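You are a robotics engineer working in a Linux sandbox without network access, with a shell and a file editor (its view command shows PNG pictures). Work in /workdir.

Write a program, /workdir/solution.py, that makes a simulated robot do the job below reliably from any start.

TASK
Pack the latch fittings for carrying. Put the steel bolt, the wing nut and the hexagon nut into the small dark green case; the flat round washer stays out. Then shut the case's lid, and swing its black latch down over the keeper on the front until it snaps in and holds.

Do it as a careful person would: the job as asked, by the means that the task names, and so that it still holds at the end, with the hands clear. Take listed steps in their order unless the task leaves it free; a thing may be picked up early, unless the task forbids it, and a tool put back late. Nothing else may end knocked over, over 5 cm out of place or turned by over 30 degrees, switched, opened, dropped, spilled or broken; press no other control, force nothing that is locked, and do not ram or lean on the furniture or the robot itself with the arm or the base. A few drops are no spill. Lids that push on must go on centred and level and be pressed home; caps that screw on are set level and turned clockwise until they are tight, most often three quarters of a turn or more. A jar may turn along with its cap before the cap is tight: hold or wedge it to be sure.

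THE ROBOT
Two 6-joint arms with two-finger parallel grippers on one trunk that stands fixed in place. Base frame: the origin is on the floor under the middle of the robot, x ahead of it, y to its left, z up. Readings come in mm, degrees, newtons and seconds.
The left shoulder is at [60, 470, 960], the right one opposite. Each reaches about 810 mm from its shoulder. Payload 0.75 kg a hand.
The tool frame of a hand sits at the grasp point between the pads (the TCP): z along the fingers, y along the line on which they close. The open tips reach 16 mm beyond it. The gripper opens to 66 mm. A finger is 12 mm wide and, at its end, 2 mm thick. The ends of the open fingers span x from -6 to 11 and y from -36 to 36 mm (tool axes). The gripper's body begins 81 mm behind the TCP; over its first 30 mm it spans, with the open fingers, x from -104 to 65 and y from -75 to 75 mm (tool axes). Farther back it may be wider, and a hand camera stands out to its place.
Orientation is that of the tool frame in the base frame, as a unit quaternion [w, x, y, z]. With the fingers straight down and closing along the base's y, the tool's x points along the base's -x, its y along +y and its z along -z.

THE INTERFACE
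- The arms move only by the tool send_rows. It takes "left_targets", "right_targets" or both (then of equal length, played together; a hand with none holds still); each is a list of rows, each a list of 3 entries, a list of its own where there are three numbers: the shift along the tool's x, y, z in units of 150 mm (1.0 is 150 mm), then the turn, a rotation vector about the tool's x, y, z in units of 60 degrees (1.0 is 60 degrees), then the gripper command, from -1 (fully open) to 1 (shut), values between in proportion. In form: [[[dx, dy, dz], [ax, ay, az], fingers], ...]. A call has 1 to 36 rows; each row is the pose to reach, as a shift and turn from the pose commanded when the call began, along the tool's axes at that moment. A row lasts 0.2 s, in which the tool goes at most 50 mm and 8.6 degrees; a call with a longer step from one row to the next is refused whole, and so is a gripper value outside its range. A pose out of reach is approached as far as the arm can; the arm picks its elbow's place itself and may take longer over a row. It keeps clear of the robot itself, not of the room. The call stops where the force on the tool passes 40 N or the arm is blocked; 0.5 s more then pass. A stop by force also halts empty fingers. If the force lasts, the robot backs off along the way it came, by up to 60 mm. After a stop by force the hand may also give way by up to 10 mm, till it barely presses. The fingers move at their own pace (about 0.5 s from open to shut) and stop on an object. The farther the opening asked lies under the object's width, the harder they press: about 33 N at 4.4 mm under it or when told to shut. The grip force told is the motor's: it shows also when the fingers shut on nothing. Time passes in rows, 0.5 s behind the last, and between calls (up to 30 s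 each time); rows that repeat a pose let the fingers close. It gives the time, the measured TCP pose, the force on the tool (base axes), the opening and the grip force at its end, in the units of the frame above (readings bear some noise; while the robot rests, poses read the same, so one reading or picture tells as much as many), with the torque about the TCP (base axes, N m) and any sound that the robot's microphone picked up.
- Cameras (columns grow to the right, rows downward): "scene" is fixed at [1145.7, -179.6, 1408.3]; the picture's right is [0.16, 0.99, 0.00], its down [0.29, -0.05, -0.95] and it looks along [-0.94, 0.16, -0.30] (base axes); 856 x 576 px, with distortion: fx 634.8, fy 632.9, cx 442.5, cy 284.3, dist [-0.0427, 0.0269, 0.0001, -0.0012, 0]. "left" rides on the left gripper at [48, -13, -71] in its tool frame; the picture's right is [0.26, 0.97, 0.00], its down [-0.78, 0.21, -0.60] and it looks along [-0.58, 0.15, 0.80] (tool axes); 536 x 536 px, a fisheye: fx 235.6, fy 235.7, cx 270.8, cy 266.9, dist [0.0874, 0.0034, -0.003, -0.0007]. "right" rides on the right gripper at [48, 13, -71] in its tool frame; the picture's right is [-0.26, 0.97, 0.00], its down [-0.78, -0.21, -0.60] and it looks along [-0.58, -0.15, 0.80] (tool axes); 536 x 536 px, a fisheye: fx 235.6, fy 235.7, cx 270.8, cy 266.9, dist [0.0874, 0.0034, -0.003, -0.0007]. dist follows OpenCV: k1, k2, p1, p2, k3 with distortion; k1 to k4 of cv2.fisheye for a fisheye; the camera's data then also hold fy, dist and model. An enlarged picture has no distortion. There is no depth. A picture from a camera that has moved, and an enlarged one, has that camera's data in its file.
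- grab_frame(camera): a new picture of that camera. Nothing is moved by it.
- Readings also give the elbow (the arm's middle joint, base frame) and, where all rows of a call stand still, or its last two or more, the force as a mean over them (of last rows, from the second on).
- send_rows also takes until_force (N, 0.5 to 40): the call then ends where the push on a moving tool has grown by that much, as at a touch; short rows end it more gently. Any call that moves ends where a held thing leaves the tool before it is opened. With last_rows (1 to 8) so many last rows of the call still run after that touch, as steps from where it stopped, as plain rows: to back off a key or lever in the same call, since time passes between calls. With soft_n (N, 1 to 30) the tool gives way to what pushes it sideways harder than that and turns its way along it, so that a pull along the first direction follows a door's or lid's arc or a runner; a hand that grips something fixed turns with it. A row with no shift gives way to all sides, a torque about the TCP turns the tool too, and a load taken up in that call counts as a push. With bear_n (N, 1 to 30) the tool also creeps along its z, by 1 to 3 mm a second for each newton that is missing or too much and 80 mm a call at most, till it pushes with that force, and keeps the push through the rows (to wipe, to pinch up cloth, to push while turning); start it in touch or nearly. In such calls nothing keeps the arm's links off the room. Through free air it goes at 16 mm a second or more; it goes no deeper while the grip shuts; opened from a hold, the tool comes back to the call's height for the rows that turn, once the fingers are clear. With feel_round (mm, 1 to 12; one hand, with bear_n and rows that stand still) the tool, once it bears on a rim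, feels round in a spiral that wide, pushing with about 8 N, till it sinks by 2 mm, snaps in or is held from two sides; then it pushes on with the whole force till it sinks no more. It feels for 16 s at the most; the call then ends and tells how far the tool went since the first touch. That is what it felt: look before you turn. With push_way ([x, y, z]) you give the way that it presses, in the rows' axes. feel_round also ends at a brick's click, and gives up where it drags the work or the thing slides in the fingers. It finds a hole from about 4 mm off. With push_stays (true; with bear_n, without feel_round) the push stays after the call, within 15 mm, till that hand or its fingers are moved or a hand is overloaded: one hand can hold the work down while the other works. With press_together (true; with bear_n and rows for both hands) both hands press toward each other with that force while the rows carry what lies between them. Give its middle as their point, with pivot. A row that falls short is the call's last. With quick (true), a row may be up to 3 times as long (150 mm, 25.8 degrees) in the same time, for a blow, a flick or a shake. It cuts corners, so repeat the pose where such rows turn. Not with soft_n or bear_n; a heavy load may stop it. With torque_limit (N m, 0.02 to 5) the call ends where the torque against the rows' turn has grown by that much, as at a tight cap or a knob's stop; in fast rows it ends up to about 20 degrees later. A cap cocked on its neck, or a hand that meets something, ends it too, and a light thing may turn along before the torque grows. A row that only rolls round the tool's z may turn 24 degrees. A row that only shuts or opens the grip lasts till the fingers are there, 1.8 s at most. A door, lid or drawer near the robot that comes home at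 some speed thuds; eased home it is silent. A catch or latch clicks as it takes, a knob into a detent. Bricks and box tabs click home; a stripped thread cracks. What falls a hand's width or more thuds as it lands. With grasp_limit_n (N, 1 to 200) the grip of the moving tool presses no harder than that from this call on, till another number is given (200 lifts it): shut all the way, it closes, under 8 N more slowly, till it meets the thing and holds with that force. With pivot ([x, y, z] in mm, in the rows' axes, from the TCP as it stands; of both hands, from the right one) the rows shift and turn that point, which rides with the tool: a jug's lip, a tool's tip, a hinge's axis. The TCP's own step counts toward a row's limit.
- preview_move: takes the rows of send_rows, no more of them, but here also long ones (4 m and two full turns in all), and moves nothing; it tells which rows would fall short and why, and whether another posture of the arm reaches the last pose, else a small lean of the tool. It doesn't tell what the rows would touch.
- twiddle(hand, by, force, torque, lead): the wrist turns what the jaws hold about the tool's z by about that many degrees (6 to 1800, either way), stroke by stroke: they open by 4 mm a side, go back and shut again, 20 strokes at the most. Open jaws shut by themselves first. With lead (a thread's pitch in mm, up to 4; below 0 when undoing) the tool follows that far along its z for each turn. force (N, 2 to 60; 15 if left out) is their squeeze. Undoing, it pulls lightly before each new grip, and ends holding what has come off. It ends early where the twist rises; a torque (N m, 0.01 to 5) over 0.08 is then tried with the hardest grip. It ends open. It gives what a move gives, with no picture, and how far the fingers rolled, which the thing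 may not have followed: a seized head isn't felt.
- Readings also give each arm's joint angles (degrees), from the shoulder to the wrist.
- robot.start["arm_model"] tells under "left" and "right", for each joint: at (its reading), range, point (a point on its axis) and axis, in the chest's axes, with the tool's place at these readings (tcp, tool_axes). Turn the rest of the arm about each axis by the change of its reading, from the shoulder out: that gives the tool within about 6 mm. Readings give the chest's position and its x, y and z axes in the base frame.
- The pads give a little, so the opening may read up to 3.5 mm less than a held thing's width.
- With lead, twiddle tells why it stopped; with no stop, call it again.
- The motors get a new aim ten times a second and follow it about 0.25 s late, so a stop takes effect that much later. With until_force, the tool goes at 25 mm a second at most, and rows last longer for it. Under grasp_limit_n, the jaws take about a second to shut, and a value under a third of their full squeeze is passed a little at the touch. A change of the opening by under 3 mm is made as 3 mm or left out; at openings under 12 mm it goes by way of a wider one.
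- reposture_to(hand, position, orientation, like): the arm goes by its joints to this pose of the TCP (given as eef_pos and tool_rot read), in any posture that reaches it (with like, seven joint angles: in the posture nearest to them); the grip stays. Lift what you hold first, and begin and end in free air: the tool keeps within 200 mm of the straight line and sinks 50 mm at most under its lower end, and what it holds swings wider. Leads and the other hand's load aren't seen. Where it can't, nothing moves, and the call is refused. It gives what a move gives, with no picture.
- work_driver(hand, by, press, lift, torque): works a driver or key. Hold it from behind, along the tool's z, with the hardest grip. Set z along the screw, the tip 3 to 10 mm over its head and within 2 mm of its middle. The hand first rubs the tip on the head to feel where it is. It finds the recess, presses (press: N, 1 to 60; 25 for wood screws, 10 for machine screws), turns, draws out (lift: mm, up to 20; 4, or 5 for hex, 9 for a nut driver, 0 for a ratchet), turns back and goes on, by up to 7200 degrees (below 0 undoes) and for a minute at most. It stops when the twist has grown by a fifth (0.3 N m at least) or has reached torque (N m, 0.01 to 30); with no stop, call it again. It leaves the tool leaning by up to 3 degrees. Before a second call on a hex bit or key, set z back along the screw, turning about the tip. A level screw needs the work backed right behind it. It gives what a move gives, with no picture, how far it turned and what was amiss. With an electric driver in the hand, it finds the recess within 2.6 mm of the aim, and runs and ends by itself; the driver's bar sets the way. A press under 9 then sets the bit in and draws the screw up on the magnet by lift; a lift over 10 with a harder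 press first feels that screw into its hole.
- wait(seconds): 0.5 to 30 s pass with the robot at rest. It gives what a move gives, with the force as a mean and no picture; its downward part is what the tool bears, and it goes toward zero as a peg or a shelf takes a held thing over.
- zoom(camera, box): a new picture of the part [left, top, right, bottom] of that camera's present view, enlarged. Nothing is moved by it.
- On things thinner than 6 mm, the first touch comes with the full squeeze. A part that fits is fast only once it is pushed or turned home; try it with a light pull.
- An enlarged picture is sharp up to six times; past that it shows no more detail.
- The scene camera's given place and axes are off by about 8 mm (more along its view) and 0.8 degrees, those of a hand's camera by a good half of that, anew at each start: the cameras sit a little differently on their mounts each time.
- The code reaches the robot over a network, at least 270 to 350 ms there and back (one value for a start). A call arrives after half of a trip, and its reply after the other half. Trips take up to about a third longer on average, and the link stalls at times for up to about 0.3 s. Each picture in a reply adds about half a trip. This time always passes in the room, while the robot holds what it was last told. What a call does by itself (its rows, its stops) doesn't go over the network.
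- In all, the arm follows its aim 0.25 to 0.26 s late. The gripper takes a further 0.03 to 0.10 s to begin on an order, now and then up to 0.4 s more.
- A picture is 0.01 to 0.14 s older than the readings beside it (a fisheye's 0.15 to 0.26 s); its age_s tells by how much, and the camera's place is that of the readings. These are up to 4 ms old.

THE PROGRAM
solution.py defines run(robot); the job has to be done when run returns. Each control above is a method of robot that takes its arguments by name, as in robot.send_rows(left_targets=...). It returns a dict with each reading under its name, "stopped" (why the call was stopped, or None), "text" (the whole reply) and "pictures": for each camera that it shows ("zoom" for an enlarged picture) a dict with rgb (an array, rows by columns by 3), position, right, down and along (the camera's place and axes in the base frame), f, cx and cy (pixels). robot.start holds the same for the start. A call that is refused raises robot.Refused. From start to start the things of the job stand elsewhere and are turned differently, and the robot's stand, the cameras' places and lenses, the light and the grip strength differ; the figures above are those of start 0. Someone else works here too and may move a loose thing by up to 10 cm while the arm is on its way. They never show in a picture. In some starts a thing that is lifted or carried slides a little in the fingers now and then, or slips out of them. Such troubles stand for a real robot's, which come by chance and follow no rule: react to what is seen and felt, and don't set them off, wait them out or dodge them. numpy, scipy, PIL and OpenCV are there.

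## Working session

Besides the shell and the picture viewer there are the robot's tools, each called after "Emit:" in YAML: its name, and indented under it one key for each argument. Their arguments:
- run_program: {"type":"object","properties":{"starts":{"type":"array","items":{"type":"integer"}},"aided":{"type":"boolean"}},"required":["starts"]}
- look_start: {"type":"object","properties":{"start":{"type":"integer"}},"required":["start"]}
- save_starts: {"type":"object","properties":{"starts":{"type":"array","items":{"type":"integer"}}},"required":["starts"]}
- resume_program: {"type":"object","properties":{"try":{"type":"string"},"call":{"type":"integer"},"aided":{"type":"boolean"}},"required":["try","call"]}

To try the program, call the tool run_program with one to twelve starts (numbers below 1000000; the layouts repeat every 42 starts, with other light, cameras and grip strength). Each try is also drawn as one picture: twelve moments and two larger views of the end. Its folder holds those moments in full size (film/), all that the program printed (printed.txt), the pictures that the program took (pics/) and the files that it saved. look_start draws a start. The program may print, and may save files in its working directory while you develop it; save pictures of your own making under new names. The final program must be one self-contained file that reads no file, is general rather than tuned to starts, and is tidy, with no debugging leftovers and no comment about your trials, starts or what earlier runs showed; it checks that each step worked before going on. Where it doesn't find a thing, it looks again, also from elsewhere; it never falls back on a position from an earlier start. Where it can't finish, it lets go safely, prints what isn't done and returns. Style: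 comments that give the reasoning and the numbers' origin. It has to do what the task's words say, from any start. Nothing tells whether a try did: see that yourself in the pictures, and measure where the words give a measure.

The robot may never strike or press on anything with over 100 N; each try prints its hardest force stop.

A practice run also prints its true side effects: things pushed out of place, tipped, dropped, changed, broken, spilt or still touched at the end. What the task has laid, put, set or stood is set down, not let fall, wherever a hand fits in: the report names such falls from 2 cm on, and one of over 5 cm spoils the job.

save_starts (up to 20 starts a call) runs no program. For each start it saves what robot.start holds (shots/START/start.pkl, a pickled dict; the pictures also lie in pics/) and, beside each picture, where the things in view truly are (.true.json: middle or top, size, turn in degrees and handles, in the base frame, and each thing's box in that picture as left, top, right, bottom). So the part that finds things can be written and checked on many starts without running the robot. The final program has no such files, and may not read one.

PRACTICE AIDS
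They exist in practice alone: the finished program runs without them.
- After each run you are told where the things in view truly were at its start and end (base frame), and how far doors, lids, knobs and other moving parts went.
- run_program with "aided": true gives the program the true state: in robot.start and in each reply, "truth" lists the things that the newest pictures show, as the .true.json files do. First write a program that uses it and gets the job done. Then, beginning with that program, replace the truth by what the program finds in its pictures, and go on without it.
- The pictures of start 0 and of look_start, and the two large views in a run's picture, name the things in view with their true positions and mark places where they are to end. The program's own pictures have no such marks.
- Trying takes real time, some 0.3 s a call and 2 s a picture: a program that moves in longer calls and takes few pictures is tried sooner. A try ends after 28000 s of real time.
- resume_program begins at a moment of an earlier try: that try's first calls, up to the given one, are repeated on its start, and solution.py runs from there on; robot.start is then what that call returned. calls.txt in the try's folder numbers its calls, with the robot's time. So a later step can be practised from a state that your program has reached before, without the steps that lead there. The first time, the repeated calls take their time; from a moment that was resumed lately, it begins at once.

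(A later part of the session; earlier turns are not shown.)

```bash
cd /workdir && cat src/c_room.py src/c_x_plan.py
```

```text
# ---------------------------------------------------------------------------
# Keeping clear: the hand as points, the things on the board as blocks
# ---------------------------------------------------------------------------

def skin(corners, step):
    """Points over the faces of a solid with eight corners, ordered as box() gives them."""
    corners = np.reshape(corners, (2, 2, 2, 3))
    lengths = [np.linalg.norm(np.diff(corners, axis=k), axis=-1).max() for k in range(3)]
    at = grid(*[np.linspace(0, 1, int(np.ceil(length / step)) + 1) for length in lengths])
    at = at[np.any((at == 0) | (at == 1), 1)]
    return np.einsum("ni,nj,nk,ijkd->nd", *[np.c_[1 - at[:, k], at[:, k]] for k in range(3)], corners)


# The gripper behind its fingers (tool frame), measured on pictures and checked against the data sheet.
HAND_BODY = np.concatenate([skin(box(*sides), 12) for sides in (
    (-25, 25, -76, 76, -100, -65), (-35, 35, -76, 76, -108, -100),      # the fingers' rail and its plate
    (35, 66, -25, 25, -92, -68), (-104, -35, -23, 23, -135, -85),       # the two cameras
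    (-35, 25, -28, 28, -225, -108))])                                   # the wrist
FINGER_SKIN = np.concatenate([skin([(x, y, z) for z, x0, x1, y0, y1 in pair for x in (x0, x1) for y in (y0, y1)], step)
                              for pair, step in zip(zip(FINGER, FINGER[1:]), (4, 7, 10))])


def hand_points(gap):
    finger = FINGER_SKIN + [0, gap / 2, 0]
    return np.concatenate([finger, finger * [1, -1, 1], HAND_BODY])


CAVITY = (-47, 56, -66, 66, -100, 500)      # inside the walls; the height over the floor is planned apart
BENCH_TOOLS = (300, 800, 400, 800, 700, 1030)       # base frame: what stands on the bench left of the board


class Room:
    """What stands on the board: the case with its lid and latch, and other blocks as (frame, sides)."""

    def __init__(self, case, lid, latch, blocks=()):
        self.case = case
        self.blocks = [(case @ lid_frame(lid), (-56, 66, -75, 75, RIM_Z, LID_TOP_Z), 8)]
        if latch is not None:
            self.blocks.append((case @ latch_frame(lid, latch), (-71, -57, -16, 16, 43, 90), 0))
        self.blocks += [(frame, sides, 0) for frame, sides in blocks] + [(Pose(np.zeros(3), np.eye(3)), BENCH_TOOLS, 0)]

    def distance(self, points):
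        local = self.case.into(points)
        tray = np.maximum(block_distance(local, (-57, 65, -77.6, 77.6, -50, RIM_Z + 7), 7), local[..., 2] - RIM_Z)
        nearest = [np.maximum(tray, -block_distance(local, CAVITY, 8)),
                   block_distance(local, (-65, -50, -63, 63, 64, RIM_Z)),       # the keeper
                   block_distance(local, (65, 73, -64, 64, 72, 80))]            # the hinge
        return np.min(nearest + [block_distance(frame.into(points), *block) for frame, *block in self.blocks], axis=0)

    def slack(self, pose, points):
        """The least room round these tool points. The farther from the fingertips, the less surely
        their place is known (about 3 degrees), and only the tips may come down to the board."""
        placed, back = pose.out(points), np.sqrt((points - TIP) ** 2 @ np.ones(3))
        over_board = np.where(points[:, 2] < -20, placed[:, 2] - BOARD_Z, np.inf)
        return float((np.minimum(self.distance(placed), over_board) - 0.05 * back).min())


DOWN = np.diag([-1.0, 1.0, -1.0])


def pointing(azimuth, tilt, roll=0.0):
    """A tool orientation: fingers leaning out of straight down by `tilt`, toward `azimuth`."""
    return turn([0, 0, azimuth]) @ turn([0, -tilt, 0]) @ DOWN @ turn([0, 0, roll])


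def at_tip(point, R):
    """The tool's pose with the middle of its fingertips at this point."""
    return Pose(np.asarray(point, float) - R @ TIP, R)


def bearing(hand, point):
    x, y = np.asarray(point[:2]) - SHOULDER[hand][:2]
    return np.degrees(np.arctan2(y, x))


def freedom(hand, pose):
    """How well the arm reaches a pose: the least margin (mm or degrees) to its stretched length,
    to the ends of its joints and to the straight wrist, where the forearm would have to spin."""
    q, spare = inverse(hand, pose)
    return min(spare, q[1] + 80, 165 - q[2], 160 - abs(q[3]), 2 * (q[4] - 8), 133 - q[4], 175 - abs(q[5]))


def eased(count):
    return (1 - np.cos(np.linspace(0, np.pi, count + 1)[1:])) / 2


def joint_path(hand, stations, stride):
    """Poses along straight lines in joint space, which keep the wrist off its ends, with steps of at
    most `stride` mm and 7 degrees (a row may have 50 mm and 8.6 degrees)."""
    path = []
    angles = [inverse(hand, pose)[0] for pose in stations]
    for start, end in zip(angles, angles[1:]):
        count = 2
        while True:
            leg = [forward(hand, start + share * (end - start))[0] for share in np.r_[0, eased(count)]]
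            steps = np.array([a.twist_to(b) for a, b in zip(leg, leg[1:])])
            excess = max(np.linalg.norm(steps[:, :3], axis=1).max() / stride, np.linalg.norm(steps[:, 3:], axis=1).max() / 7)
            if excess <= 1:
                break
            count = int(count * excess) + 1
        path += leg[1:]
    return path


def drawn_back(hand, pose, rise):
    """A pose higher up, pulled toward the shoulder as far as the reach demands."""
    inward = -turn([0, 0, bearing(hand, pose.p)])[:, 0]
    for back in range(0, 300, 15):
        raised = pose.shifted(rise * UP + back * inward)
        if inverse(hand, raised)[1] > 10:
            break
    return raised


def route(hand, start, goal, points, room):
    """Stations from start to goal: the plainest way that keeps clear, else the clearest one."""
    wanted = min(20, room.slack(start, points) - 3, room.slack(goal, points) - 3)
    leaves, arrives = ([[], [pose.shifted(-70 * pose.R[:, 2])]] + [[drawn_back(hand, pose, rise)] for rise in (50, 110, 190)]
                       + [[pose.shifted(-90 * pose.R[:, 2]), drawn_back(hand, pose.shifted(-90 * pose.R[:, 2]), 130)]]
                       for pose in (start, goal))
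    ways = [[start, *leave, *arrive[::-1], goal] for leave in leaves for arrive in arrives
            if all(freedom(hand, pose) > 0 for pose in leave + arrive)]
    ways.sort(key=lambda way: sum(np.linalg.norm(a.p - b.p) + 30 for a, b in zip(way, way[1:])))
    best = (-np.inf, ways[0])
    for way in ways:
        slack = min(room.slack(pose, points) for pose in joint_path(hand, way, 25))
        if slack >= wanted:
            return way
        best = max(best, (slack, way), key=lambda entry: entry[0])
    return best[1]


# ---------------------------------------------------------------------------
# Choosing poses. The arms work near their full stretch, so each pose is a compromise between
# reach, room and what suits the step. A cost under 1 is comfortable.
# ---------------------------------------------------------------------------

def cheapest(cost, ranges, guesses=(), tries=250):
    """The values within the ranges at which the cost is least: scattered tries, then downhill from the best."""
    low, high = np.array(ranges, float).T
    random = np.random.default_rng(0)
    tried = [(cost(values), values) for values in [*guesses, *random.uniform(low, high, (tries, len(low)))]]
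    # Each round keeps the better half and scatters round each of them less widely.
    for kept, spread in ((8, 0.1), (4, 0.06), (2, 0.03), (1, 0.015)):
        tried = sorted(tried, key=lambda entry: entry[0])[:kept]
        for i in list(range(kept)) * (56 * len(low) // kept):
            step = random.normal(0, spread, len(low)) * (random.random(len(low)) < 0.6) * (high - low)
            values = np.clip(tried[i][1] + step, low, high)
            if (price := cost(values)) < tried[i][0]:
                tried[i] = (price, values)
    return tried[0][1]


def strain(margin, wanted):
    """0 where a margin is as wide as wanted, 1 where nothing is left of it."""
    return max(0.0, 1 - margin / wanted) ** 2


def burden(free, slack, room_wanted=12):
    """The cost of working with so much freedom and slack. Under 40 of freedom the joints' friction
    reads as a large force, and what is believed about places may be some 6 mm off."""
    return 4 * strain(free, 40) + 6 * strain(slack, room_wanted)


FINGERTIP = box(*FINGER[0, 1:3], -FINGER[0, 4], FINGER[0, 4], TIP[2], TIP[2])


def fingertips(gap):
    return FINGERTIP + np.sign(FINGERTIP) * [0, gap / 2, 0]


class Grasp:
    """How a hand takes a part from the board: `pose` has the shut fingertips on the board, `before`
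    is 55 mm back along the fingers, and `held` is the part's frame in the tool's once it is gripped."""
    RANGES = [(-190, 190), (-50, 50), (-22, 22)]

    def __init__(self, hand, part, room):
        self.hand, self.part, self.room = hand, part, room
        self.opening = part.shape.width + 20
        self.points = hand_points(self.opening)

    def choose(self, earlier=None):
        """With an earlier grasp, the hand keeps its orientation unless another is clearly better."""
        def cost(values):
            price = self.arrange(values)
            return price + np.linalg.norm(turn_between(earlier.pose.R, self.pose.R)) / 30 if earlier else price

        self.values = cheapest(cost, self.RANGES, [earlier.values] if earlier else [])
        self.cost = self.arrange(self.values)
        self.possible = self.free > 8 and self.slack > 2
        return self

    def arrange(self, values):
        yaw, pitch, slope = values      # of the fingers' plane, about the closing line, and of that line
        shape, (x, y, lying) = self.part.shape, self.part.place
        R = turn([0, 0, yaw]) @ turn([slope, 0, 0]) @ turn([0, pitch, 0]) @ DOWN
        pad = R @ (TIP - [0, 0, shape.middle[2]])
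        lowest = (fingertips(shape.width) @ R.T)[:, 2].min()
        self.pose = Pose([x - pad[0], y - pad[1], BOARD_Z - lowest], R)
        self.before = self.pose.shifted(-55 * R[:, 2])
        skew = wrap(yaw - lying, min(shape.period, 180))        # the pads turn the part square to them
        self.held = self.pose.inverse() @ Pose.on_board([x, y, lying + skew])
        self.free = min(freedom(self.hand, self.pose), freedom(self.hand, self.before) + 10)
        self.slack = min(self.room.slack(pose, self.points) for pose in (self.pose, self.before))
        # On a slope the upper pad must still meet the part's side.
        rise = shape.width * np.sin(np.radians(abs(slope))) / shape.middle[2]
        return burden(self.free, self.slack) + 0.6 * (pitch / 45) ** 2 + 2 * rise ** 2 + (skew / 25) ** 2


def stretch_cost(hand, case):
    """About what Placing costs a hand, which depends on little but the case's distance from its shoulder."""
    return (max(0.0, np.linalg.norm((case.p - SHOULDER[hand])[:2]) - 545) / 38) ** 2


class Placing:
    """How a held part is set down in the case: `pose` and `entry`, over the rim, are in the case's
    frame, and so are the parts in `packed`. With `more_to_come` it leaves the middle free."""

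    def __init__(self, grasp, room, packed, more_to_come):
        self.hand, self.room, self.grasp, self.packed, self.more_to_come = grasp.hand, room, grasp, packed, more_to_come
        self.load = grasp.held.out(grasp.part.shape.points)
        self.opening = grasp.part.shape.width + 9
        self.points = np.concatenate([hand_points(self.opening), self.load])
        self.low_points = np.r_[self.load, fingertips(self.opening)]
        ranges = [(-25, 30), (-40, 40), (-30, 30), (-30, 30), (-190, 190), (3, 35)]
        upright = [np.array([4.0, 0, 0, 0, yaw, 8]) for yaw in (0, 90, -90, 180)]
        self.cost = self.arrange(cheapest(self.arrange, ranges, upright, tries=400))
        self.possible = self.free > 8 and self.slack > 1 and self.fall < 38

    def arrange(self, values):
        x, y, lean_x, lean_y, yaw, over_floor = values      # x, y: of the fingers' roots, where room is scarcest
        R = turn([lean_x, lean_y, 0]) @ turn([0, 0, yaw]) @ DOWN
        self.pose = Pose([*((x, y) + 50 * R[:2, 2]), FLOOR_Z + over_floor - (self.low_points @ R[2]).min()], R)
        way_out = UP - R[:, 2]      # halfway between straight up and back along the fingers
        self.entry = self.pose.shifted(way_out / way_out[2] * (RIM_Z + 20 - FLOOR_Z - over_floor))
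        shape, released = self.grasp.part.shape, self.pose @ self.grasp.held
        middle = released.out(shape.middle)
        self.rest, self.fall = Part(shape, [*middle[:2], yaw_of(released.R)]), middle[2] - shape.middle[2] - FLOOR_Z
        pose, entry = self.room.case @ self.pose, self.room.case @ self.entry
        self.free = min(freedom(self.hand, pose), freedom(self.hand, entry) + 22)
        self.slack = min(self.room.slack(pose.shifted(share * (entry.p - pose.p)), self.points) for share in (0, 0.7))
        # Brushing what is already packed does no harm, but the part should come to lie beside it.
        self.apart = min((part.distance(self.pose.out(self.low_points)).min() for part in self.packed), default=99)
        crowding = strain(self.apart + 6, 10) + 0.5 * self.more_to_come * strain(self.rest.distance(np.zeros(2)) + 8, 22)
        return burden(self.free, self.slack, 7) + crowding + 0.8 * (self.fall / 15) ** 3 + self.fall / 60


WALL_OPENING = 32.0


def wall_grip(hand):
    """The pose, in the case's frame, in which a hand pinches the side wall on its own side."""
    return at_tip([-12, 73 * np.sign(SHOULDER[hand][1]), RIM_Z - 14], pointing(0, 28))


class Slide:
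    """A place to slide the open case to, so that a hand can both take a part and set it down inside.
    It comes at most 45 mm nearer, or as near as a fitting lies, which keeps it on the board."""

    def __init__(self, grasp, place, parts):
        self.start, self.parts, self.grasp = place, parts, grasp
        self.others = [part.block for part in parts if part is not grasp.part]
        nearest = min([-45] + [part.place[0] + 20 - place[0] for part in parts])
        values = cheapest(self.arrange, [(nearest, 15), (-150, 150), (-18, 18)] + Grasp.RANGES,
                          [np.r_[0, 0, 0, grasp.values]], tries=500)
        self.cost = self.arrange(values)

    def arrange(self, values):
        self.place = self.start + values[:3]
        case = Pose.on_board(self.place)
        grasp = Grasp(self.grasp.hand, self.grasp.part, Room(case, LID_OPEN, LATCH_OPEN, self.others))
        return (grasp.arrange(values[3:]) + stretch_cost(grasp.hand, case) + slide_cost(self.start, self.place, self.parts)[0]
                + 0.15 * sum(stretch_cost(hand, case) for hand in SHOULDER))


def slide_cost(start, end, parts):
    """What it costs to slide the case between two places past these parts, and the hand that does it."""
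    cases = [Pose.on_board(start + share * (end - start)) for share in np.linspace(0, 1, 5)]
    clear = min((block_distance(case.into(part.frame.out(part.shape.points)), (-53, 62, -72, 72, -50, 100), 10).min()
                 for case in cases[1:] for part in parts), default=99)
    free, hand = max((min(freedom(hand, case @ wall_grip(hand)) for case in cases[::4]), hand) for hand in SHOULDER)
    return burden(free, clear, 18) + np.linalg.norm((end - start) * [1, 1, 2]) / 110, hand


def overview(hand, swing=0.0):
    """A pose that shows the hand's half of the board and is too high to meet anything on it."""
    tip = [320, 260 * np.sign(SHOULDER[hand][1]), 1200]
    return at_tip(tip, pointing(bearing(hand, tip) + swing, 24))


class Viewpoint:
    """A pose from which a hand's camera has some points in clear view, just beside its fingers."""

    def __init__(self, hand, mount, targets, room):
        self.hand, self.mount, self.targets, self.room = hand, mount, np.array(targets, float), room
        self.points = hand_points(FULL_GAP)
        self.cost = self.arrange(cheapest(self.arrange, [(-120, 120), (0, 65), (-90, 90), (170, 420)]))
        self.possible = self.free > 5 and self.slack > 15

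    def arrange(self, values):
        swing, tilt, roll, distance = values
        middle = self.targets.mean(0)
        R = pointing(bearing(self.hand, middle) + swing, tilt, roll)
        eye = middle - distance * R[:, 2]
        self.pose = Pose(eye - R @ self.mount.p, R)
        rays = self.targets + np.linspace(0.08, 1, 24)[:, None, None] * (eye - self.targets)
        in_view = np.mean([strain(room, 8) for room in self.room.distance(rays).min(0)])
        self.free, self.slack = freedom(self.hand, self.pose), self.room.slack(self.pose, self.points)
        return burden(self.free + 15, self.slack, 40) + 2 * in_view + (distance / 400) ** 2 + (tilt / 90) ** 2
```

```bash
cd /workdir && cat src/b_vision.py
```

```text
# ---------------------------------------------------------------------------
# Pictures, and fitting a model's edges to them
# ---------------------------------------------------------------------------

class Picture:
    """A hand camera's picture (fisheye, or an enlarged part without distortion), in the camera's frame."""

    def __init__(self, data):
        self.rgb = np.asarray(data["rgb"], np.float32)
        self.focal = np.array([data["f"], data.get("fy", data["f"])], float)
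        self.centre = np.array([data["cx"], data["cy"]], float)
        self.bend = np.array(data["dist"], float) if data.get("model") == "fisheye" else None
        axes = np.array([data["right"], data["down"], data["along"]], float).T
        self.told = Pose(data["position"], Rotation.from_matrix(axes).as_matrix())
        self.size = np.array(self.rgb.shape[1::-1])

    def _stretch(self, angle):
        return 1 + sum(k * angle ** (2 * i + 2) for i, k in enumerate(self.bend))

    def pixels(self, points):
        if self.bend is None:
            return self.centre + self.focal * points[..., :2] / np.maximum(points[..., 2:], 1e-3)
        side = np.maximum(np.linalg.norm(points[..., :2], axis=-1, keepdims=True), 1e-9)
        angle = np.minimum(np.arctan2(side, points[..., 2:]), 1.6)
        return self.centre + self.focal * points[..., :2] / side * angle * self._stretch(angle)

    def rays(self, pixels):
        xy = (np.asarray(pixels, float) - self.centre) / self.focal
        if self.bend is None:
            return unit(np.concatenate([xy, np.ones_like(xy[..., :1])], -1))
        angle = radius = np.maximum(np.linalg.norm(xy, axis=-1, keepdims=True), 1e-9)
        for _ in range(8):
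            angle = radius / self._stretch(angle)
        return np.concatenate([xy / radius * np.sin(angle), np.cos(angle)], -1)

    def shows(self, pixels, border=4):
        inside = np.all((pixels > border) & (pixels < self.size - 1 - border), axis=-1)
        if self.bend is not None:       # the fisheye's round image ends 1.21 focal lengths from its middle
            inside &= np.linalg.norm(pixels - self.centre, axis=-1) < 1.21 * self.focal[0] - border
        return inside


def sample(image, pixels):
    pixels = np.asarray(pixels, np.float32)
    rows = pixels.reshape(-1, pixels.shape[-2], 2)
    values = cv2.remap(image, rows, None, cv2.INTER_LINEAR, borderMode=cv2.BORDER_REPLICATE)
    return values.reshape(pixels.shape[:-1] + image.shape[2:])


def blurred(image, sigma):
    return cv2.GaussianBlur(image, (0, 0), sigma)


def drawn(picture, view, edges):
    """Pixels of edge points and their outward directions; `view` takes the model into the camera's frame."""
    at = picture.pixels(view.out(edges[:, 0]))
    along = unit(picture.pixels(view.out(edges[:, 0] + 0.1 * edges[:, 1])) - at)
    normal = along[:, ::-1] * [1, -1]
    outward = picture.pixels(view.out(edges[:, 0] + 0.1 * edges[:, 2])) - at
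    return at, normal * np.sign(np.sum(normal * outward, 1))[:, None]


class Fit:
    """Fits parameters so that a model's edges lie on a picture's edges, within a Gaussian prior.

    view_of(params) is the model's frame as the camera sees it, edges_of(params) gives its visible
    edges, and strength(pixels, normals) tells how much a place looks like such an edge (over 1: it
    does). The search across each edge narrows through `reaches` (pixels). Neighbouring edge points
    err together, so all of them count as no more than `worth` measurements.
    """

    def __init__(self, picture, view_of, edges_of, strength, prior, covariance, start, reaches, worth=40):
        self.params = np.array(start, float)
        self.covariance, self.found, self.seen = covariance, 0, 0
        weight = np.linalg.inv(covariance)
        for reach in reaches:
            edges = edges_of(self.params)
            if len(edges) < 10:
                self.found = 0
                return
            at, normal = drawn(picture, view_of(self.params), edges)
            steps = np.linspace(-reach, reach, 8 * int(np.ceil(min(reach, 6))) + 1)
            score = strength(at[:, None] + steps[:, None] * normal[:, None], normal[:, None])
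            best = (score * (1 - 0.4 * (steps / reach) ** 2)).argmax(1)
            miss = steps[best]
            visible = picture.shows(at)
            usable = visible & (score.max(1) > 1) & (np.abs(miss) < reach)
            slope = np.stack([np.sum((picture.pixels(view_of(self.params + d).out(edges[:, 0])) - at) * normal, 1)
                              for d in 0.01 * np.eye(len(prior))], 1) / 0.01
            trust = min(1.0, worth / max(usable.sum(), 1)) / (0.25 * reach) ** 2
            change = np.zeros(len(prior))
            for _ in range(4):
                w = trust * usable / (1 + ((miss - slope @ change) / (0.4 * reach)) ** 2) ** 2
                self.covariance = np.linalg.inv(weight + slope.T @ (slope * w[:, None]))
                change = self.covariance @ (slope.T @ (w * miss) + weight @ (prior - self.params))
            self.params += change
            self.pixels = at
            self.on_edge = usable & (np.abs(miss - slope @ change) < 0.5 * reach)
            self.found, self.seen = int(self.on_edge.sum()), int(visible.sum())
        self.surprise = float((self.params - prior) @ weight @ (self.params - prior))

    @property
    def share(self):
        return self.found / max(self.seen, 1)


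def grid(*axes):
    return np.stack(np.meshgrid(*axes, indexing="ij"), -1).reshape(-1, len(axes))


def fit_mount(picture, mount, gap):
    """The camera's true seat on the hand, from the outline of the dark fingertips before something pale."""
    gray = blurred(picture.rgb.mean(2), 0.7)
    tips = finger_solids(gap, FINGER[:2])

    def edges_of(params):
        edges = outline(tips, mount.p + params[:3], 1.0)
        return edges[edges[:, 0, 2] > -20]      # not the cut end of the model

    def strength(at, normal):
        return (sample(gray, at + normal) - sample(gray, at - normal)) / 15

    shifts = grid(*[np.arange(-14, 14.1, step) for step in (1, 1, 2)])
    edges = edges_of(np.zeros(6))[::3]
    inside, outside = (sample(np.log(gray + 15), picture.pixels(mount.into(edges[:, 0] + d * edges[:, 2] - shifts[:, None])))
                       for d in (-1.2, 1.2))
    start = np.r_[shifts[np.clip(outside - inside, -0.5, 0.5).sum(1).argmax()], 0, 0, 0]
    spread = np.array([4, 4, 4, 0.3, 0.3, 0.3])     # the mounting tolerance that the robot's data sheet gives
    return Fit(picture, lambda params: mount.nudged(params).inverse(), edges_of, strength,
               np.zeros(6), np.diag(spread ** 2), start, (6, 4, 3, 2, 2))


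class Sight:
    """A picture with the hand's reading and what is believed about that reading's error."""

    def __init__(self, picture, reading, mount, gap, error, covariance):
        self.picture, self.reading, self.mount, self.gap = picture, reading, mount, gap
        self.error, self.covariance = error, covariance
        self.fingers = finger_solids(gap, FINGER + [0, -1.5, 1.5, -1.5, 1.5]) + [Solid(box(-30, 30, -80, 80, -110, -64))]

    def camera(self, error=None):
        return self.reading.nudged(self.error if error is None else error) @ self.mount

    def view(self, params):
        """params: the reading's error (6), then a thing's place on the board (3)."""
        return self.camera(params[:6]).inverse() @ Pose.on_board(params[6:9])

    def past_fingers(self, points):
        """Which points (camera frame) the hand itself doesn't hide."""
        return first_entry(self.fingers, self.mount.p, self.mount.out(points)) > 1

    def board_points(self, pixels, height=0.0):
        camera = self.camera()
        rays = self.picture.rays(pixels) @ camera.R.T
        return camera.p + rays * (camera.p[2] - BOARD_Z - height) / np.maximum(-rays[..., 2:], 0.02)

    def pixels(self, points):
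        return self.picture.pixels(self.camera().into(points))

    def board_colour(self):
        """The colour that the white board has in this picture."""
        points = self.camera().into(grid(np.arange(280, 660, 12), np.arange(-220, 260, 12), [BOARD_Z]))
        at = self.picture.pixels(points)
        at = at[self.picture.shows(at)]
        colours = sample(self.picture.rgb, at) if len(at) > 20 else self.picture.rgb[::8, ::8].reshape(-1, 3)
        level = colours.sum(1)
        return np.median(colours[level >= np.percentile(level, 60)], 0)

    def greenness(self):
        """1 on the case's blue-green, 0 on greys and wood, whatever the camera's colour cast."""
        white = self.board_colour()
        r, g, b = np.moveaxis(blurred(self.picture.rgb, 0.9) * white.mean() / white + 4, 2, 0)
        return np.clip((np.minimum(g, 1.15 * b) / r - 1.15) / 0.25, 0, 1).astype(np.float32)


def case_starts(sight, green, solids, around, yaws, reach):
    """The likeliest places of the case near a guess: green inside its outline and none outside."""
    soft = blurred(green, 2.5)
    shifts = grid(*[np.arange(-reach, reach + 1, 6)] * 2, [0])
    found = []
    for yaw in yaws:
        frame = Pose.on_board([*around, yaw])
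        edges = outline(solids, frame.into(sight.camera().p), 10)
        inside, outside = (sight.pixels(frame.out(edges[:, 0] + d * edges[:, 2]) + shifts[:, None]) for d in (-7, 7))
        score = ((sample(soft, inside) - sample(soft, outside)) * sight.picture.shows(inside)).sum(1)
        found.append((score.max(), [*(around + shifts[score.argmax(), :2]), yaw]))
    return [place for _, place in sorted(found, reverse=True)[:2]]


def fit_case(sight, lid, prior, covariance, search):
    """The best fit of the case's outline, near the prior or (with search) at any green patch."""
    picture, solids = sight.picture, case_solids(lid)
    green, tone = sight.greenness(), np.sqrt(blurred(picture.rgb, 0.6))

    def edges_of(params):
        view = sight.view(params)
        edges = outline(solids, view.inverse().p, 3.0)
        return edges[sight.past_fingers(view.out(edges[:, 0]))]

    def strength(at, normal):
        ends_here = np.clip(sample(green, at - 2.5 * normal) - sample(green, at + 2.5 * normal), 0, 0.6)
        return 5 * ends_here * np.linalg.norm(sample(tone, at + 0.75 * normal) - sample(tone, at - 0.75 * normal), axis=-1)

    if search:
        joined = cv2.morphologyEx((green > 0.6).astype(np.uint8), cv2.MORPH_OPEN, np.ones((5, 5)))
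        count, _, stats, middles = cv2.connectedComponentsWithStats(cv2.dilate(joined, np.ones((9, 9))))
        patches = [i for i in 1 + np.argsort(-stats[1:, cv2.CC_STAT_AREA])[:3] if stats[i, cv2.CC_STAT_AREA] > 800]
        starts = [place for i in patches for place in case_starts(
            sight, green, solids, sight.board_points(middles[i], RIM_Z)[:2] - [30, 0], np.arange(-40, 41, 8), 130)]
    else:
        starts = [prior[6:]] + case_starts(sight, green, solids, prior[6:8], [prior[8]], 24)
    fits = [Fit(picture, sight.view, edges_of, strength, prior, covariance, np.r_[prior[:6], start],
                (14, 10, 8, 6, 4, 3, 2, 2)) for start in starts]
    return max(fits, key=lambda fit: fit.found, default=None)
```

```bash
cd /workdir && cat src/b_x_parts.py; cat dev/devlog.py dev/exp14.py dev/exp6.py dev/exp12.py dev/build.sh
```

```text
# ---------------------------------------------------------------------------
# The fittings: their shapes, and finding them in pictures
# ---------------------------------------------------------------------------

def circle(radius, z, count=24):
    a = np.linspace(0, 2 * np.pi, count, endpoint=False)
    return np.c_[radius * np.cos(a), radius * np.sin(a), np.full(count, z)]


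def hexagon(across_flats, z):
    return circle(across_flats / np.sqrt(3), z, 6)


class Shape:
    """A fitting in one of the ways it can rest.

    It is built round the z axis from convex pieces and a bore (radius, length), then turned by `lean`
    and set on z = 0, with the point `grip_at` up its axis over the origin. There it is gripped along
    y, where it is `width` wide. It looks the same every `period` degrees of yaw.
    """

    def __init__(self, name, pieces, bore, lean, grip_at, width, period, toppled=False):
        R = Rotation.from_euler("xyz", lean, degrees=True).as_matrix()
        drop = min((piece @ R.T)[:, 2].min() for piece in pieces)
        self.name, self.bore, self.width, self.period, self.toppled = name, bore, width, period, toppled
        self.frame = Pose(-np.r_[grip_at * R[:2, 2], drop], R)
        self.solids = [Solid(self.frame.out(piece)) for piece in pieces]
        self.points = np.concatenate([np.r_[solid.points, solid.rim(1000 * UP, 6)[0]] for solid in self.solids])
        self.middle = self.frame.out(grip_at * UP)
        self.sides = tuple(np.c_[self.points.min(0), self.points.max(0)].ravel())

    def edges(self, eye, step):
        """The edges that show from this viewpoint, as an array of (point, along, outward)."""
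        found = [np.stack(solid.rim(eye, step, creases=True), 1) for solid in self.solids]
        if self.bore:
            radius, length = self.bore
            outward = circle(1, 0, int(2 * np.pi * radius / step))
            mouth = length * (self.frame.into(eye)[2] > length / 2)
            found.append(np.stack([self.frame.out(radius * outward + mouth * UP),
                                   np.cross(UP, outward) @ self.frame.R.T, outward @ self.frame.R.T], 1))
        found = np.concatenate(found)
        return found[first_entry(self.solids, eye, found[:, 0] + 0.3 * unit(eye - found[:, 0])) > 1]


# Sizes from enlarged pictures: an M10 bolt and nut, a wing nut 38 mm across and a washer 24 mm across.
BOLT = [np.r_[hexagon(17, 0), hexagon(17, 6.4)], np.r_[circle(4.7, 6.4), circle(4.7, 57.3)]]
NUT = [np.r_[hexagon(17, 0.4), hexagon(17, 7.7)]]
WING = np.r_[[(5.4, 9.1), (7.2, 1.5)], circle(3.7, 0, 16)[:, :2] + 15.3]
WING_NUT = [np.r_[circle(8, 0), circle(6, 8.5)]] + [
    np.array([(side * x, y, z) for x, z in WING for y in (-1.1, 1.1)]) for side in (1, -1)]
WASHER = [np.r_[circle(12.1, 0), circle(12.1, 2.5)]]
SHAPES = [Shape("bolt", BOLT, None, [94.5, 0, 90], 22, 10, 360),       # gripped at its centre of gravity
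          Shape("wing nut", WING_NUT, (3.85, 8.5), [0, 0, 0], 5, 14, 180),
          Shape("wing nut", WING_NUT, (3.85, 8.5), [105, 0, 0], 5, 11, 360, toppled=True),
          Shape("nut", NUT, (4.35, 8.1), [0, 0, 0], 4, 17, 60),
          Shape("nut", NUT, (4.35, 8.1), [90, 0, 0], 4, 8, 180, toppled=True),
          Shape("washer", WASHER, (6.4, 2.5), [0, 0, 0], 1, 24, 1)]


class Relief:
    """How much each spot of an enlarged picture looks like an edge of a given direction, from 0 to 1."""

    def __init__(self, picture, per_mm, blur):
        tone = blurred(np.log(picture.rgb.mean(2) + 10), blur * per_mm)
        # In units of the slope that a step of 10 % in brightness has after this blur.
        self.slope = np.dstack(np.gradient(tone)[::-1]) * (2.5 * blur * per_mm / 0.1)

    @staticmethod
    def rate(slope, normal):
        across = np.abs(np.sum(slope * normal, -1))
        along = np.abs(slope[..., 0] * normal[..., 1] - slope[..., 1] * normal[..., 0])
        return np.clip((across - 1.5 * along) / (0.5 + across), 0, 1)


class Part:
    """A fitting that rests at a place (x, y, yaw) on the board."""

    def __init__(self, shape, place):
        self.shape, self.name, self.place = shape, shape.name, np.array(place, float)
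        self.frame = Pose.on_board(place)
        self.block = (self.frame, shape.sides)

    def distance(self, points):
        """How far points lie beside the part's rectangle, seen from above."""
        return block_distance((points[..., :2] - self.place[:2]) @ self.frame.R[:2, :2], self.shape.sides[:4])


class Match(Part):
    """A shape fitted to an enlarged picture. Its score grows with the share of its edges that the
    picture bears out and with their length: the right shape gets 3.5 to 7, wrong ones under 3."""
    SURE = 3.2

    def __init__(self, sight, relief, per_mm, shape, start):
        def edges_of(params):
            view = sight.view(params)
            edges = shape.edges(view.inverse().p, 1.0)
            return edges[sight.past_fingers(view.out(edges[:, 0]))]

        def strength(at, normal):
            return np.sqrt(4 * np.abs(np.sum(sample(relief.slope, at) * normal, -1)))

        prior, covariance = np.r_[sight.error, start], np.diag(np.r_[np.zeros(6), 50, 50, 30] ** 2.0)
        covariance[:6, :6] = sight.covariance
        self.fit = Fit(sight.picture, sight.view, edges_of, strength, prior, covariance, prior,
                       per_mm * np.array([1.2, 0.9, 0.7, 0.6]), worth=8)
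        super().__init__(shape, self.fit.params[6:])
        self.score, edges, view = 0.0, edges_of(self.fit.params), sight.view(self.fit.params)
        if self.fit.found and len(edges):
            at, normal = drawn(sight.picture, view, edges)
            rates = relief.rate(sample(relief.slope, at), normal) * sight.picture.shows(at)
            # Chance alone gives a rate of 0.1. The plain outlines of toppled parts match by chance more often.
            self.score = float((rates.mean() - 0.1) * np.sqrt(len(rates))) - 0.8 * shape.toppled
            if shape.name == "bolt":        # any rod has two straight edges; the thread tells the bolt
                self.thread = self.ripple(sight.picture, view)
                self.score += 1.0 if self.thread > 0.035 else -3.0

    def ripple(self, picture, view):
        """How strongly the brightness along the shank goes up and down at the thread's pitch of 1.5 mm."""
        eye = self.shape.frame.into(view.inverse().p)
        ring = circle(4.7, 0, 16)
        along = np.arange(12, 51, 0.25)
        lines = ring[ring[:, :2] @ unit(eye[:2]) > 2.5][:, None] + along[:, None] * UP
        tone = sample(np.log(picture.rgb.mean(2) + 10), picture.pixels(view.out(self.shape.frame.out(lines))))
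        waves = (tone * np.exp(2j * np.pi * along / 1.5)).reshape(len(lines), -1, 12)      # two turns at a time
        return float(np.abs((waves[:, 1:] + waves[:, :-1]).mean(2) / 2).mean(1).max())


def match_shapes(sight, shapes, around, reach):
    """Each shape at its best place within `reach` mm of a spot on the board, the best one first."""
    picture, camera = sight.picture, sight.camera()
    per_mm = picture.focal[0] / np.linalg.norm(camera.p - [*around, BOARD_Z])
    coarse, fine = Relief(picture, per_mm, 0.55), Relief(picture, per_mm, 0.3)     # coarse smooths a thread away
    # The search runs at 2 pixels a millimetre, on one map for each of 12 edge directions.
    scale, span, margin = 2 / per_mm, int(2 * reach), int(2 * reach) + 150
    slope = cv2.resize(coarse.slope, None, fx=scale, fy=scale, interpolation=cv2.INTER_AREA)
    maps = [np.pad(cv2.dilate(Relief.rate(slope, normal).astype(np.float32), np.ones((2, 2))), margin)
            for normal in circle(1, 0, 24)[:12, :2]]
    matches = []
    for shape in shapes:
        best, is_bolt = (-1, None), shape.name == "bolt"
        for yaw in np.arange(0, shape.period, 4 if is_bolt else 7.5):
            view = camera.inverse() @ Pose.on_board([*around, yaw])
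            at, normal = drawn(picture, view, shape.edges(view.inverse().p, 1.5))
            corners = np.round((at + 0.5) * scale).astype(int) + margin - span
            corners = np.clip(corners, 0, np.array(maps[0].shape[::-1]) - 2 * span - 1)
            kinds = np.round(np.degrees(np.arctan2(normal[:, 1], normal[:, 0])) / 15).astype(int) % 12
            score = sum(maps[k][y:y + 2 * span + 1, x:x + 2 * span + 1] for (x, y), k in zip(corners, kinds)) / len(at)
            if score.max() > best[0]:
                shift = (np.array(np.unravel_index(score.argmax(), score.shape))[::-1] - span) / scale
                spot = sight.board_points(picture.pixels(view.out(shape.middle)) + shift, shape.middle[2])
                best = (score.max(), [*spot[:2], yaw])
        matches.append(Match(sight, coarse if is_bolt else fine, per_mm, shape, best[1]))
    return sorted(matches, key=lambda match: -match.score)


def recognise(sight, around, reach):
    """The fittings that an enlarged picture surely shows near a spot."""
    found = []
    for match in match_shapes(sight, SHAPES, around, reach):
        if match.score > Match.SURE and not any(other.name == match.name or other.distance(match.place) < 4 for other in found):
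            found.append(match)
    return found


class BoardMap:
    """A wide picture redrawn as a map of the board's plane, with what is white board and what is hidden."""
    CELL, CORNER, SIZE = 1.5, np.array([150.0, -500.0]), (450, 610)     # covers all that the arms can reach

    def __init__(self, sight, case, lid):
        points = np.c_[self.CORNER + self.CELL * grid(*map(np.arange, self.SIZE)), np.full(np.prod(self.SIZE), BOARD_Z)]
        points = points.reshape(*self.SIZE, 3)
        pixels = sight.pixels(points)
        colour = sample(sight.picture.rgb, pixels) / sight.board_colour()
        self.tone = np.log(colour.mean(2) + 0.05)

        few, eye = points[1::3, 1::3], sight.camera()
        clear = first_entry(case_solids(lid) + latch_solids(lid, LATCH_OPEN), case.into(eye.p), case.into(few.reshape(-1, 3))) > 1
        clear &= sight.past_fingers(eye.into(few.reshape(-1, 3)))
        clear = cv2.resize(clear.reshape(few.shape[:2]).astype(np.uint8), self.SIZE[::-1], interpolation=cv2.INTER_NEAREST)
        self.clear = (cv2.erode(clear, np.ones((7, 7))) > 0) & sight.picture.shows(pixels)
        self.clear &= blurred(cv2.dilate(sample(sight.greenness(), pixels), np.ones((7, 7))), 1.0) < 0.3
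        # Shadows darken the board to about half and leave it grey; the bench round it is wood.
        tint = blurred(np.log(colour + 0.05) - self.tone[..., None], 1.0)
        self.white = self.clear & (np.abs(tint).max(2) < 0.07) & (self.tone > np.log(0.4))

    def cells(self, points):
        return ((np.asarray(points)[..., :2] - self.CORNER) / self.CELL)[..., ::-1]

    def white_share(self, spot, radius):
        """The white share of what shows of a circle on the board, and the share of it that shows."""
        ring = self.cells(spot[:2] + circle(radius, 0, 36)[:, :2])
        white, clear = (sample(mask.astype(np.float32), ring).mean() for mask in (self.white, self.clear))
        return white / max(clear, 0.01), clear

    def marks(self):
        """Places where something small lies on plain white board, the clearest first. A small thing
        has slopes of brightness in every direction; the edge of a shadow or of the board has one."""
        dx, dy = (slope * self.clear for slope in np.gradient(blurred(self.tone, 0.7)))
        xx, yy, xy = (blurred(product, 4.0) for product in (dx * dx, dy * dy, dx * dy))
        weakest = np.sqrt(np.maximum((xx + yy) / 2 - np.hypot((xx - yy) / 2, xy), 0))
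        busy, found = np.hypot(dx, dy), []
        for peak in np.argwhere((weakest == cv2.dilate(weakest, np.ones((21, 21)))) & (weakest > 0.012)):
            spot = self.CORNER + self.CELL * peak
            rings = spot + np.concatenate([circle(radius, 0, 60)[:, :2] for radius in (24, 32, 40, 48)])
            clear, white, around = (sample(layer.astype(np.float32), self.cells(rings))
                                    for layer in (self.clear, self.white, busy))
            if clear.mean() > 0.3 and white.sum() > 0.6 * clear.sum():
                clearness = weakest[tuple(peak)] / (0.005 + np.percentile(around[clear > 0.5], 85))
                found.append((clearness * white.sum() / clear.sum(), spot))
        return [spot for clearness, spot in sorted(found, key=lambda entry: -entry[0]) if clearness > 0.45]


import pickle, time, traceback
np.set_printoptions(linewidth=200, suppress=True, precision=1, legacy='1.25')
LOG=open('notes.txt','w'); REC=None
def note(*a):
    print(f"[{len(REC.log)-1} p{REC.pics}]",*a,file=LOG,flush=True)
class Rec:
    """dev only: records calls"""
    def __init__(s, robot):
        global REC; REC=s
        s.r=robot; s.start=robot.start; s.Refused=robot.Refused; s.log=[('start',{},robot.start)]; s.known={t['name']:t for t in robot.start.get('truth',[])}; s.pics=0
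    def __getattr__(s, name):
        def call(**kw):
            o=getattr(s.r,name)(**kw); s.log.append((name,kw,{k:v for k,v in o.items() if k!='pictures'})); s.pics+=len(o.get('pictures') or {})
            for t in o.get('truth') or []:
                k=s.known.get(t['name'])
                if k and t['name'] in ('small case','bolt','nut','wing nut','washer') and name!='send_rows' and (np.linalg.norm(np.subtract(t['centre'],k['centre']))>2.5): note('   TRUE',t['name'],k['centre'],'->',t['centre'],t['yaw'],t['tilt'])
                if name!='send_rows' or not k: s.known[t['name']]=t
            if name=='send_rows':
                e=extra(o)
                if e or o['stopped']: note('   REPLY',o['stopped'],e)
            return o
        return call
    def save(s): pickle.dump(s.log,open('log.pkl','wb'))
def extra(o):
    known=('clock','left_','right_','chest','left joints','right joints','stopped')
    return [l[:150] for l in o['text'].split('\n') if l and not l.startswith(known)]
_fit_case=fit_case; FITS=[]
def fit_case(sight,lid,prior,cov,search):
    f=_fit_case(sight,lid,prior,cov,search)
    FITS.append(dict(pic=REC.pics,rgb=sight.picture.rgb.astype(np.uint8),lens={k:v for k,v in vars(sight.picture).items() if k not in('rgb','told')},reading=(sight.reading.p,sight.reading.R),mount=(sight.mount.p,sight.mount.R),gap=sight.gap,error=sight.error,lid=lid,prior=prior,cov=cov,search=search,truth=dict(REC.known),res=f and (f.found,f.seen,f.params)))
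    return f
def run(robot):
    robot=Rec(robot); job=Packer(robot); t=time.time()
    try:
        job.survey(); job.pack_all()
        views=[Viewpoint(h,a.mount,job.case.out(grid([-25,35],[-40,40],[6])),job.room()) for h,a in job.arms.items()]
        v=min(views,key=lambda v:v.cost); arm=job.use(v.hand); arm.opening=66; arm.travel(v.pose,job.room()); job.see_case(arm)
        s=arm.zoom(job.case.out([5,0,5]),80); note('inside',v.cost,[(m.name,round(m.score,1),job.case.into(m.frame.p)) for m in match_shapes(s,SHAPES,job.case.p[:2],50)])
        job.use()
    except Exception: note(traceback.format_exc()); print('EXC')
    print('packed',list(job.packed),job.slid,len(robot.log),robot.pics,round(time.time()-t)); robot.save(); pickle.dump(FITS,open('fits.pkl','wb'))
def run(robot):
    robot=Rec(robot); link=Link(robot); B=Belief()
    c=robot.T('small case')['centre']; hand='left' if c[1]>-10 else 'right'; sg=1 if hand=='left' else -1
    other='right' if sg>0 else 'left'
    room=lambda lid: Room(B.case,lid,80)
    L=Arm(link,B,hand); O=Arm(link,B,other); prepare(O,c); O.travel(O.home,room(105)); prepare(L,c)
    def rep(t,A=L): print(t,B.case.into(A.pose.out(TIP)),'lead',(A.command.p-A.reading.p).round(),'F',np.round(link.readings[A.hand+'_ft_force']),robot.state(),extra(link.readings),link.readings['stopped'] or '')
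    def zs():
        p=Picture(robot.start['pictures']['scene']); u=p.pixels(p.told.into(B.case.out([0,0,130]))); h=p.focal[0]*190/np.linalg.norm(p.told.p-B.case.p)
        robot.zoom(camera='scene',box=[int(u[0]-h),int(u[1]-h),int(u[0]+h),int(u[1]+h)])
    def zh(A,pt,half):
        s=A.look(); u=s.pixels(B.case.out(pt)); robot.zoom(camera=A.hand,box=[int(u[0]-half),int(u[1]-half),int(u[0]+half),int(u[1]+half)])
    def P(a,y):
        ob=np.interp(a,[0,105],[-15,25]); inward=np.interp(a,[0,105],[20,10])
        z=np.array([0,-sg,0]); x=np.array([-1.,0,0]); R=turn([0,0,sg*inward])@turn([-sg*ob,0,0])@np.array([x,np.cross(z,x),z]).T
        return B.case@lid_frame(a)@at_tip(np.array([-93,0,85])-R[:,2]*y,R)
    print([round(Room(B.case,a,None).slack(P(a,0),hand_points(36))) for a in (105,60,30,0,-4)],[round(freedom(hand,P(a,0))) for a in (105,60,30,0)])
    L.travel(P(105,80),room(105)); see_case(L)
    L.glide(P(105,0)); L.settle(P(105,0)); rep('at')
    L.set_opening(36)
    L.follow([L.aim(P(a,0)) for a in np.r_[np.arange(103,12,-3),np.arange(12,-3.1,-1)]],rest=1); rep('shut')
    L.glide(P(-3,80),50); rep('out'); see_case(L,0)
    pts=hand_points(0)
    for d in (10,0,-10,-20,-30):
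        R=pointing(-sg*(90+d),45); x=66
        while room(0).distance((B.case@at_tip([x,-sg*15,70],R)).out(pts)).min()<3 and x<120: x+=1
        if freedom(hand,B.case@at_tip([x+10,-sg*15,70],R))>25: break
    print('backstop',d,x)
    S=lambda dx,up=0: B.case@at_tip(np.array([x+dx,-sg*15,70+up]),R)
    L.opening=0; L.travel(S(10,60),room(0)); see_case(L,0); L.glide(S(8)); L.settle(S(0)); rep('stop'); L.look()
    for az,tilt in ((30,50),(40,50),(45,55),(50,60),(55,65),(60,70)):
        RQ=pointing(sg*az,tilt)
        if freedom(other,B.case@at_tip([-60,0,50],RQ))>30: break
    print('push',az,tilt)
    def Q(a,off=0):
        f=latch_frame(0,a); n=RQ.T@f.R[:,0]; lead=((pts-TIP)@n).max()
        return B.case@at_tip(f.out([-71-off-lead,0,50]),RQ)
    O.opening=0; O.travel(Q(80,70),room(0)); see_case(O,0); O.glide(Q(80,12)); O.settle(Q(80,12)); rep('above',O); zs()
    O.follow([O.aim(Q(a)) for a in np.arange(80,5,-4)],rest=1); rep('down',O); zs()
    hold=L.pose
    for k in range(14):
        O.play([O.command.shifted(B.case.R[:,0]*2),O.command.shifted(B.case.R[:,0]*4)]); rep('push',O)
        if link.readings['stopped'] or robot.T('small case latch')['now']<1 or link.readings.get('heard'): break
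        if k%2: L.glide(hold); rep('     stop')
    O.look(); zs()
    O.glide(Q(0,50),60); rep('back',O); O.look(); zs()
    L.glide(S(15,70),60); rep('free')
    G=B.case@at_tip([-75,sg*70,70],pointing(-sg*90,75,180)); L.opening=66
    G=B.case@at_tip([-72,sg*80,50],pointing(-sg*90,45)); L.travel(G,room(0)); see_case(L,0); zh(L,[-62,0,62],45)
    robot.save()
def run(robot):
    robot=resumed(robot); link=Link(robot); B=Belief(); O=Arm(link,B,'right'); L=Arm(link,B,'left')
    for A in (O,L): A.opening=0; A.command_known=False
    O.mount=O.mount.nudged(np.array([-3.3,-5.2,-3.1,-0.1,-0.4,0.1])); L.mount=L.mount.nudged(np.array([3.7,-0.9,-2.6,0,-0.2,0.1]))
    B.mean[:3]=[420,45,-3]; B.covariance[:3,:3]=np.diag([100,100,9.])
    room=lambda: Room(B.case,0,6)
    def rep(t): print(t,'P',B.case.into(O.pose.out(TIP)).round(),np.round(link.readings['right_ft_force']),'H',B.case.into(L.pose.out(TIP)).round(),np.round(link.readings['left_ft_force']),robot.state()[5:],extra(link.readings))
    O.glide(O.pose.shifted([-60,0,30])); L.glide(L.pose.shifted([15,0,70]))
    G=lambda p,az,t,roll=0: B.case@at_tip(p,pointing(az,t,roll))
    O.travel(G([-160,-40,90],15,55),room()); see_case(O,0)
    L.travel(G([0,110,170],-80,42),room()); see_case(L,0)
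    L.travel(G([85,0,120],-105,50,-90),room()); see_case(L,0); L.glide(G([80,0,62],-105,50,-90)); L.settle(G([72,6,62],-105,50,-90)); rep('over')
    O.travel(G([-100,0,50],15,60),room());see_case(O,0); O.settle(G([-80,4,46],15,60)); rep('before')
    robot.grab_frame(camera='left')
    x=B.case.R[:,0]; y=B.case.R[:,1]; K=np.array([2.8,2.8,4,1.5,2,1.])
    def plan(A,shifts,forces):
        start=A.reading; last=A.angles(start); lead=np.clip(A.angles(A.command)-last,*dead_band(last)); out=[]
        for sh,F in zip(shifts,forces):
            q=A.angles(start.shifted(sh)); lead=np.clip(lead+8*(q-last),*dead_band(q)); last=q
            tau=np.degrees(joint_jacobian(A.hand,q)[:3]).T@F/1000
            out.append(forward(A.hand,q+lead+tau/K)[0])
        return out
    Fs=np.r_[np.zeros(4),np.arange(1,41)]; shifts=[-y*0.45*(i+1) for i in range(len(Fs))]
    cP=plan(O,shifts,[x*(F+2) for F in Fs]); cH=plan(L,shifts,[(-x-0.2*UP)*F*.9 for F in Fs])
    for k in range(0,len(Fs),4):
        o=link.send_rows(right_targets=[O.row(c) for c in cP[k:k+4]],left_targets=[L.row(c) for c in cH[k:k+4]]); O.command=cP[k+3]; L.command=cH[k+3]
        rep(f'{Fs[k+3]} lead1 {(O.angles(O.command)-O.angles(O.reading))[0]:.1f} {(L.angles(L.command)-L.angles(L.reading))[0]:.1f}')
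        if o.get('heard') or o['stopped']: break
    robot.grab_frame(camera='right'); robot.grab_frame(camera='scene')
    robot.save()
#!/bin/sh
cd /workdir && cat src/*.py "$@" > solution.py && python -c "import ast;ast.parse(open('solution.py').read())"
```

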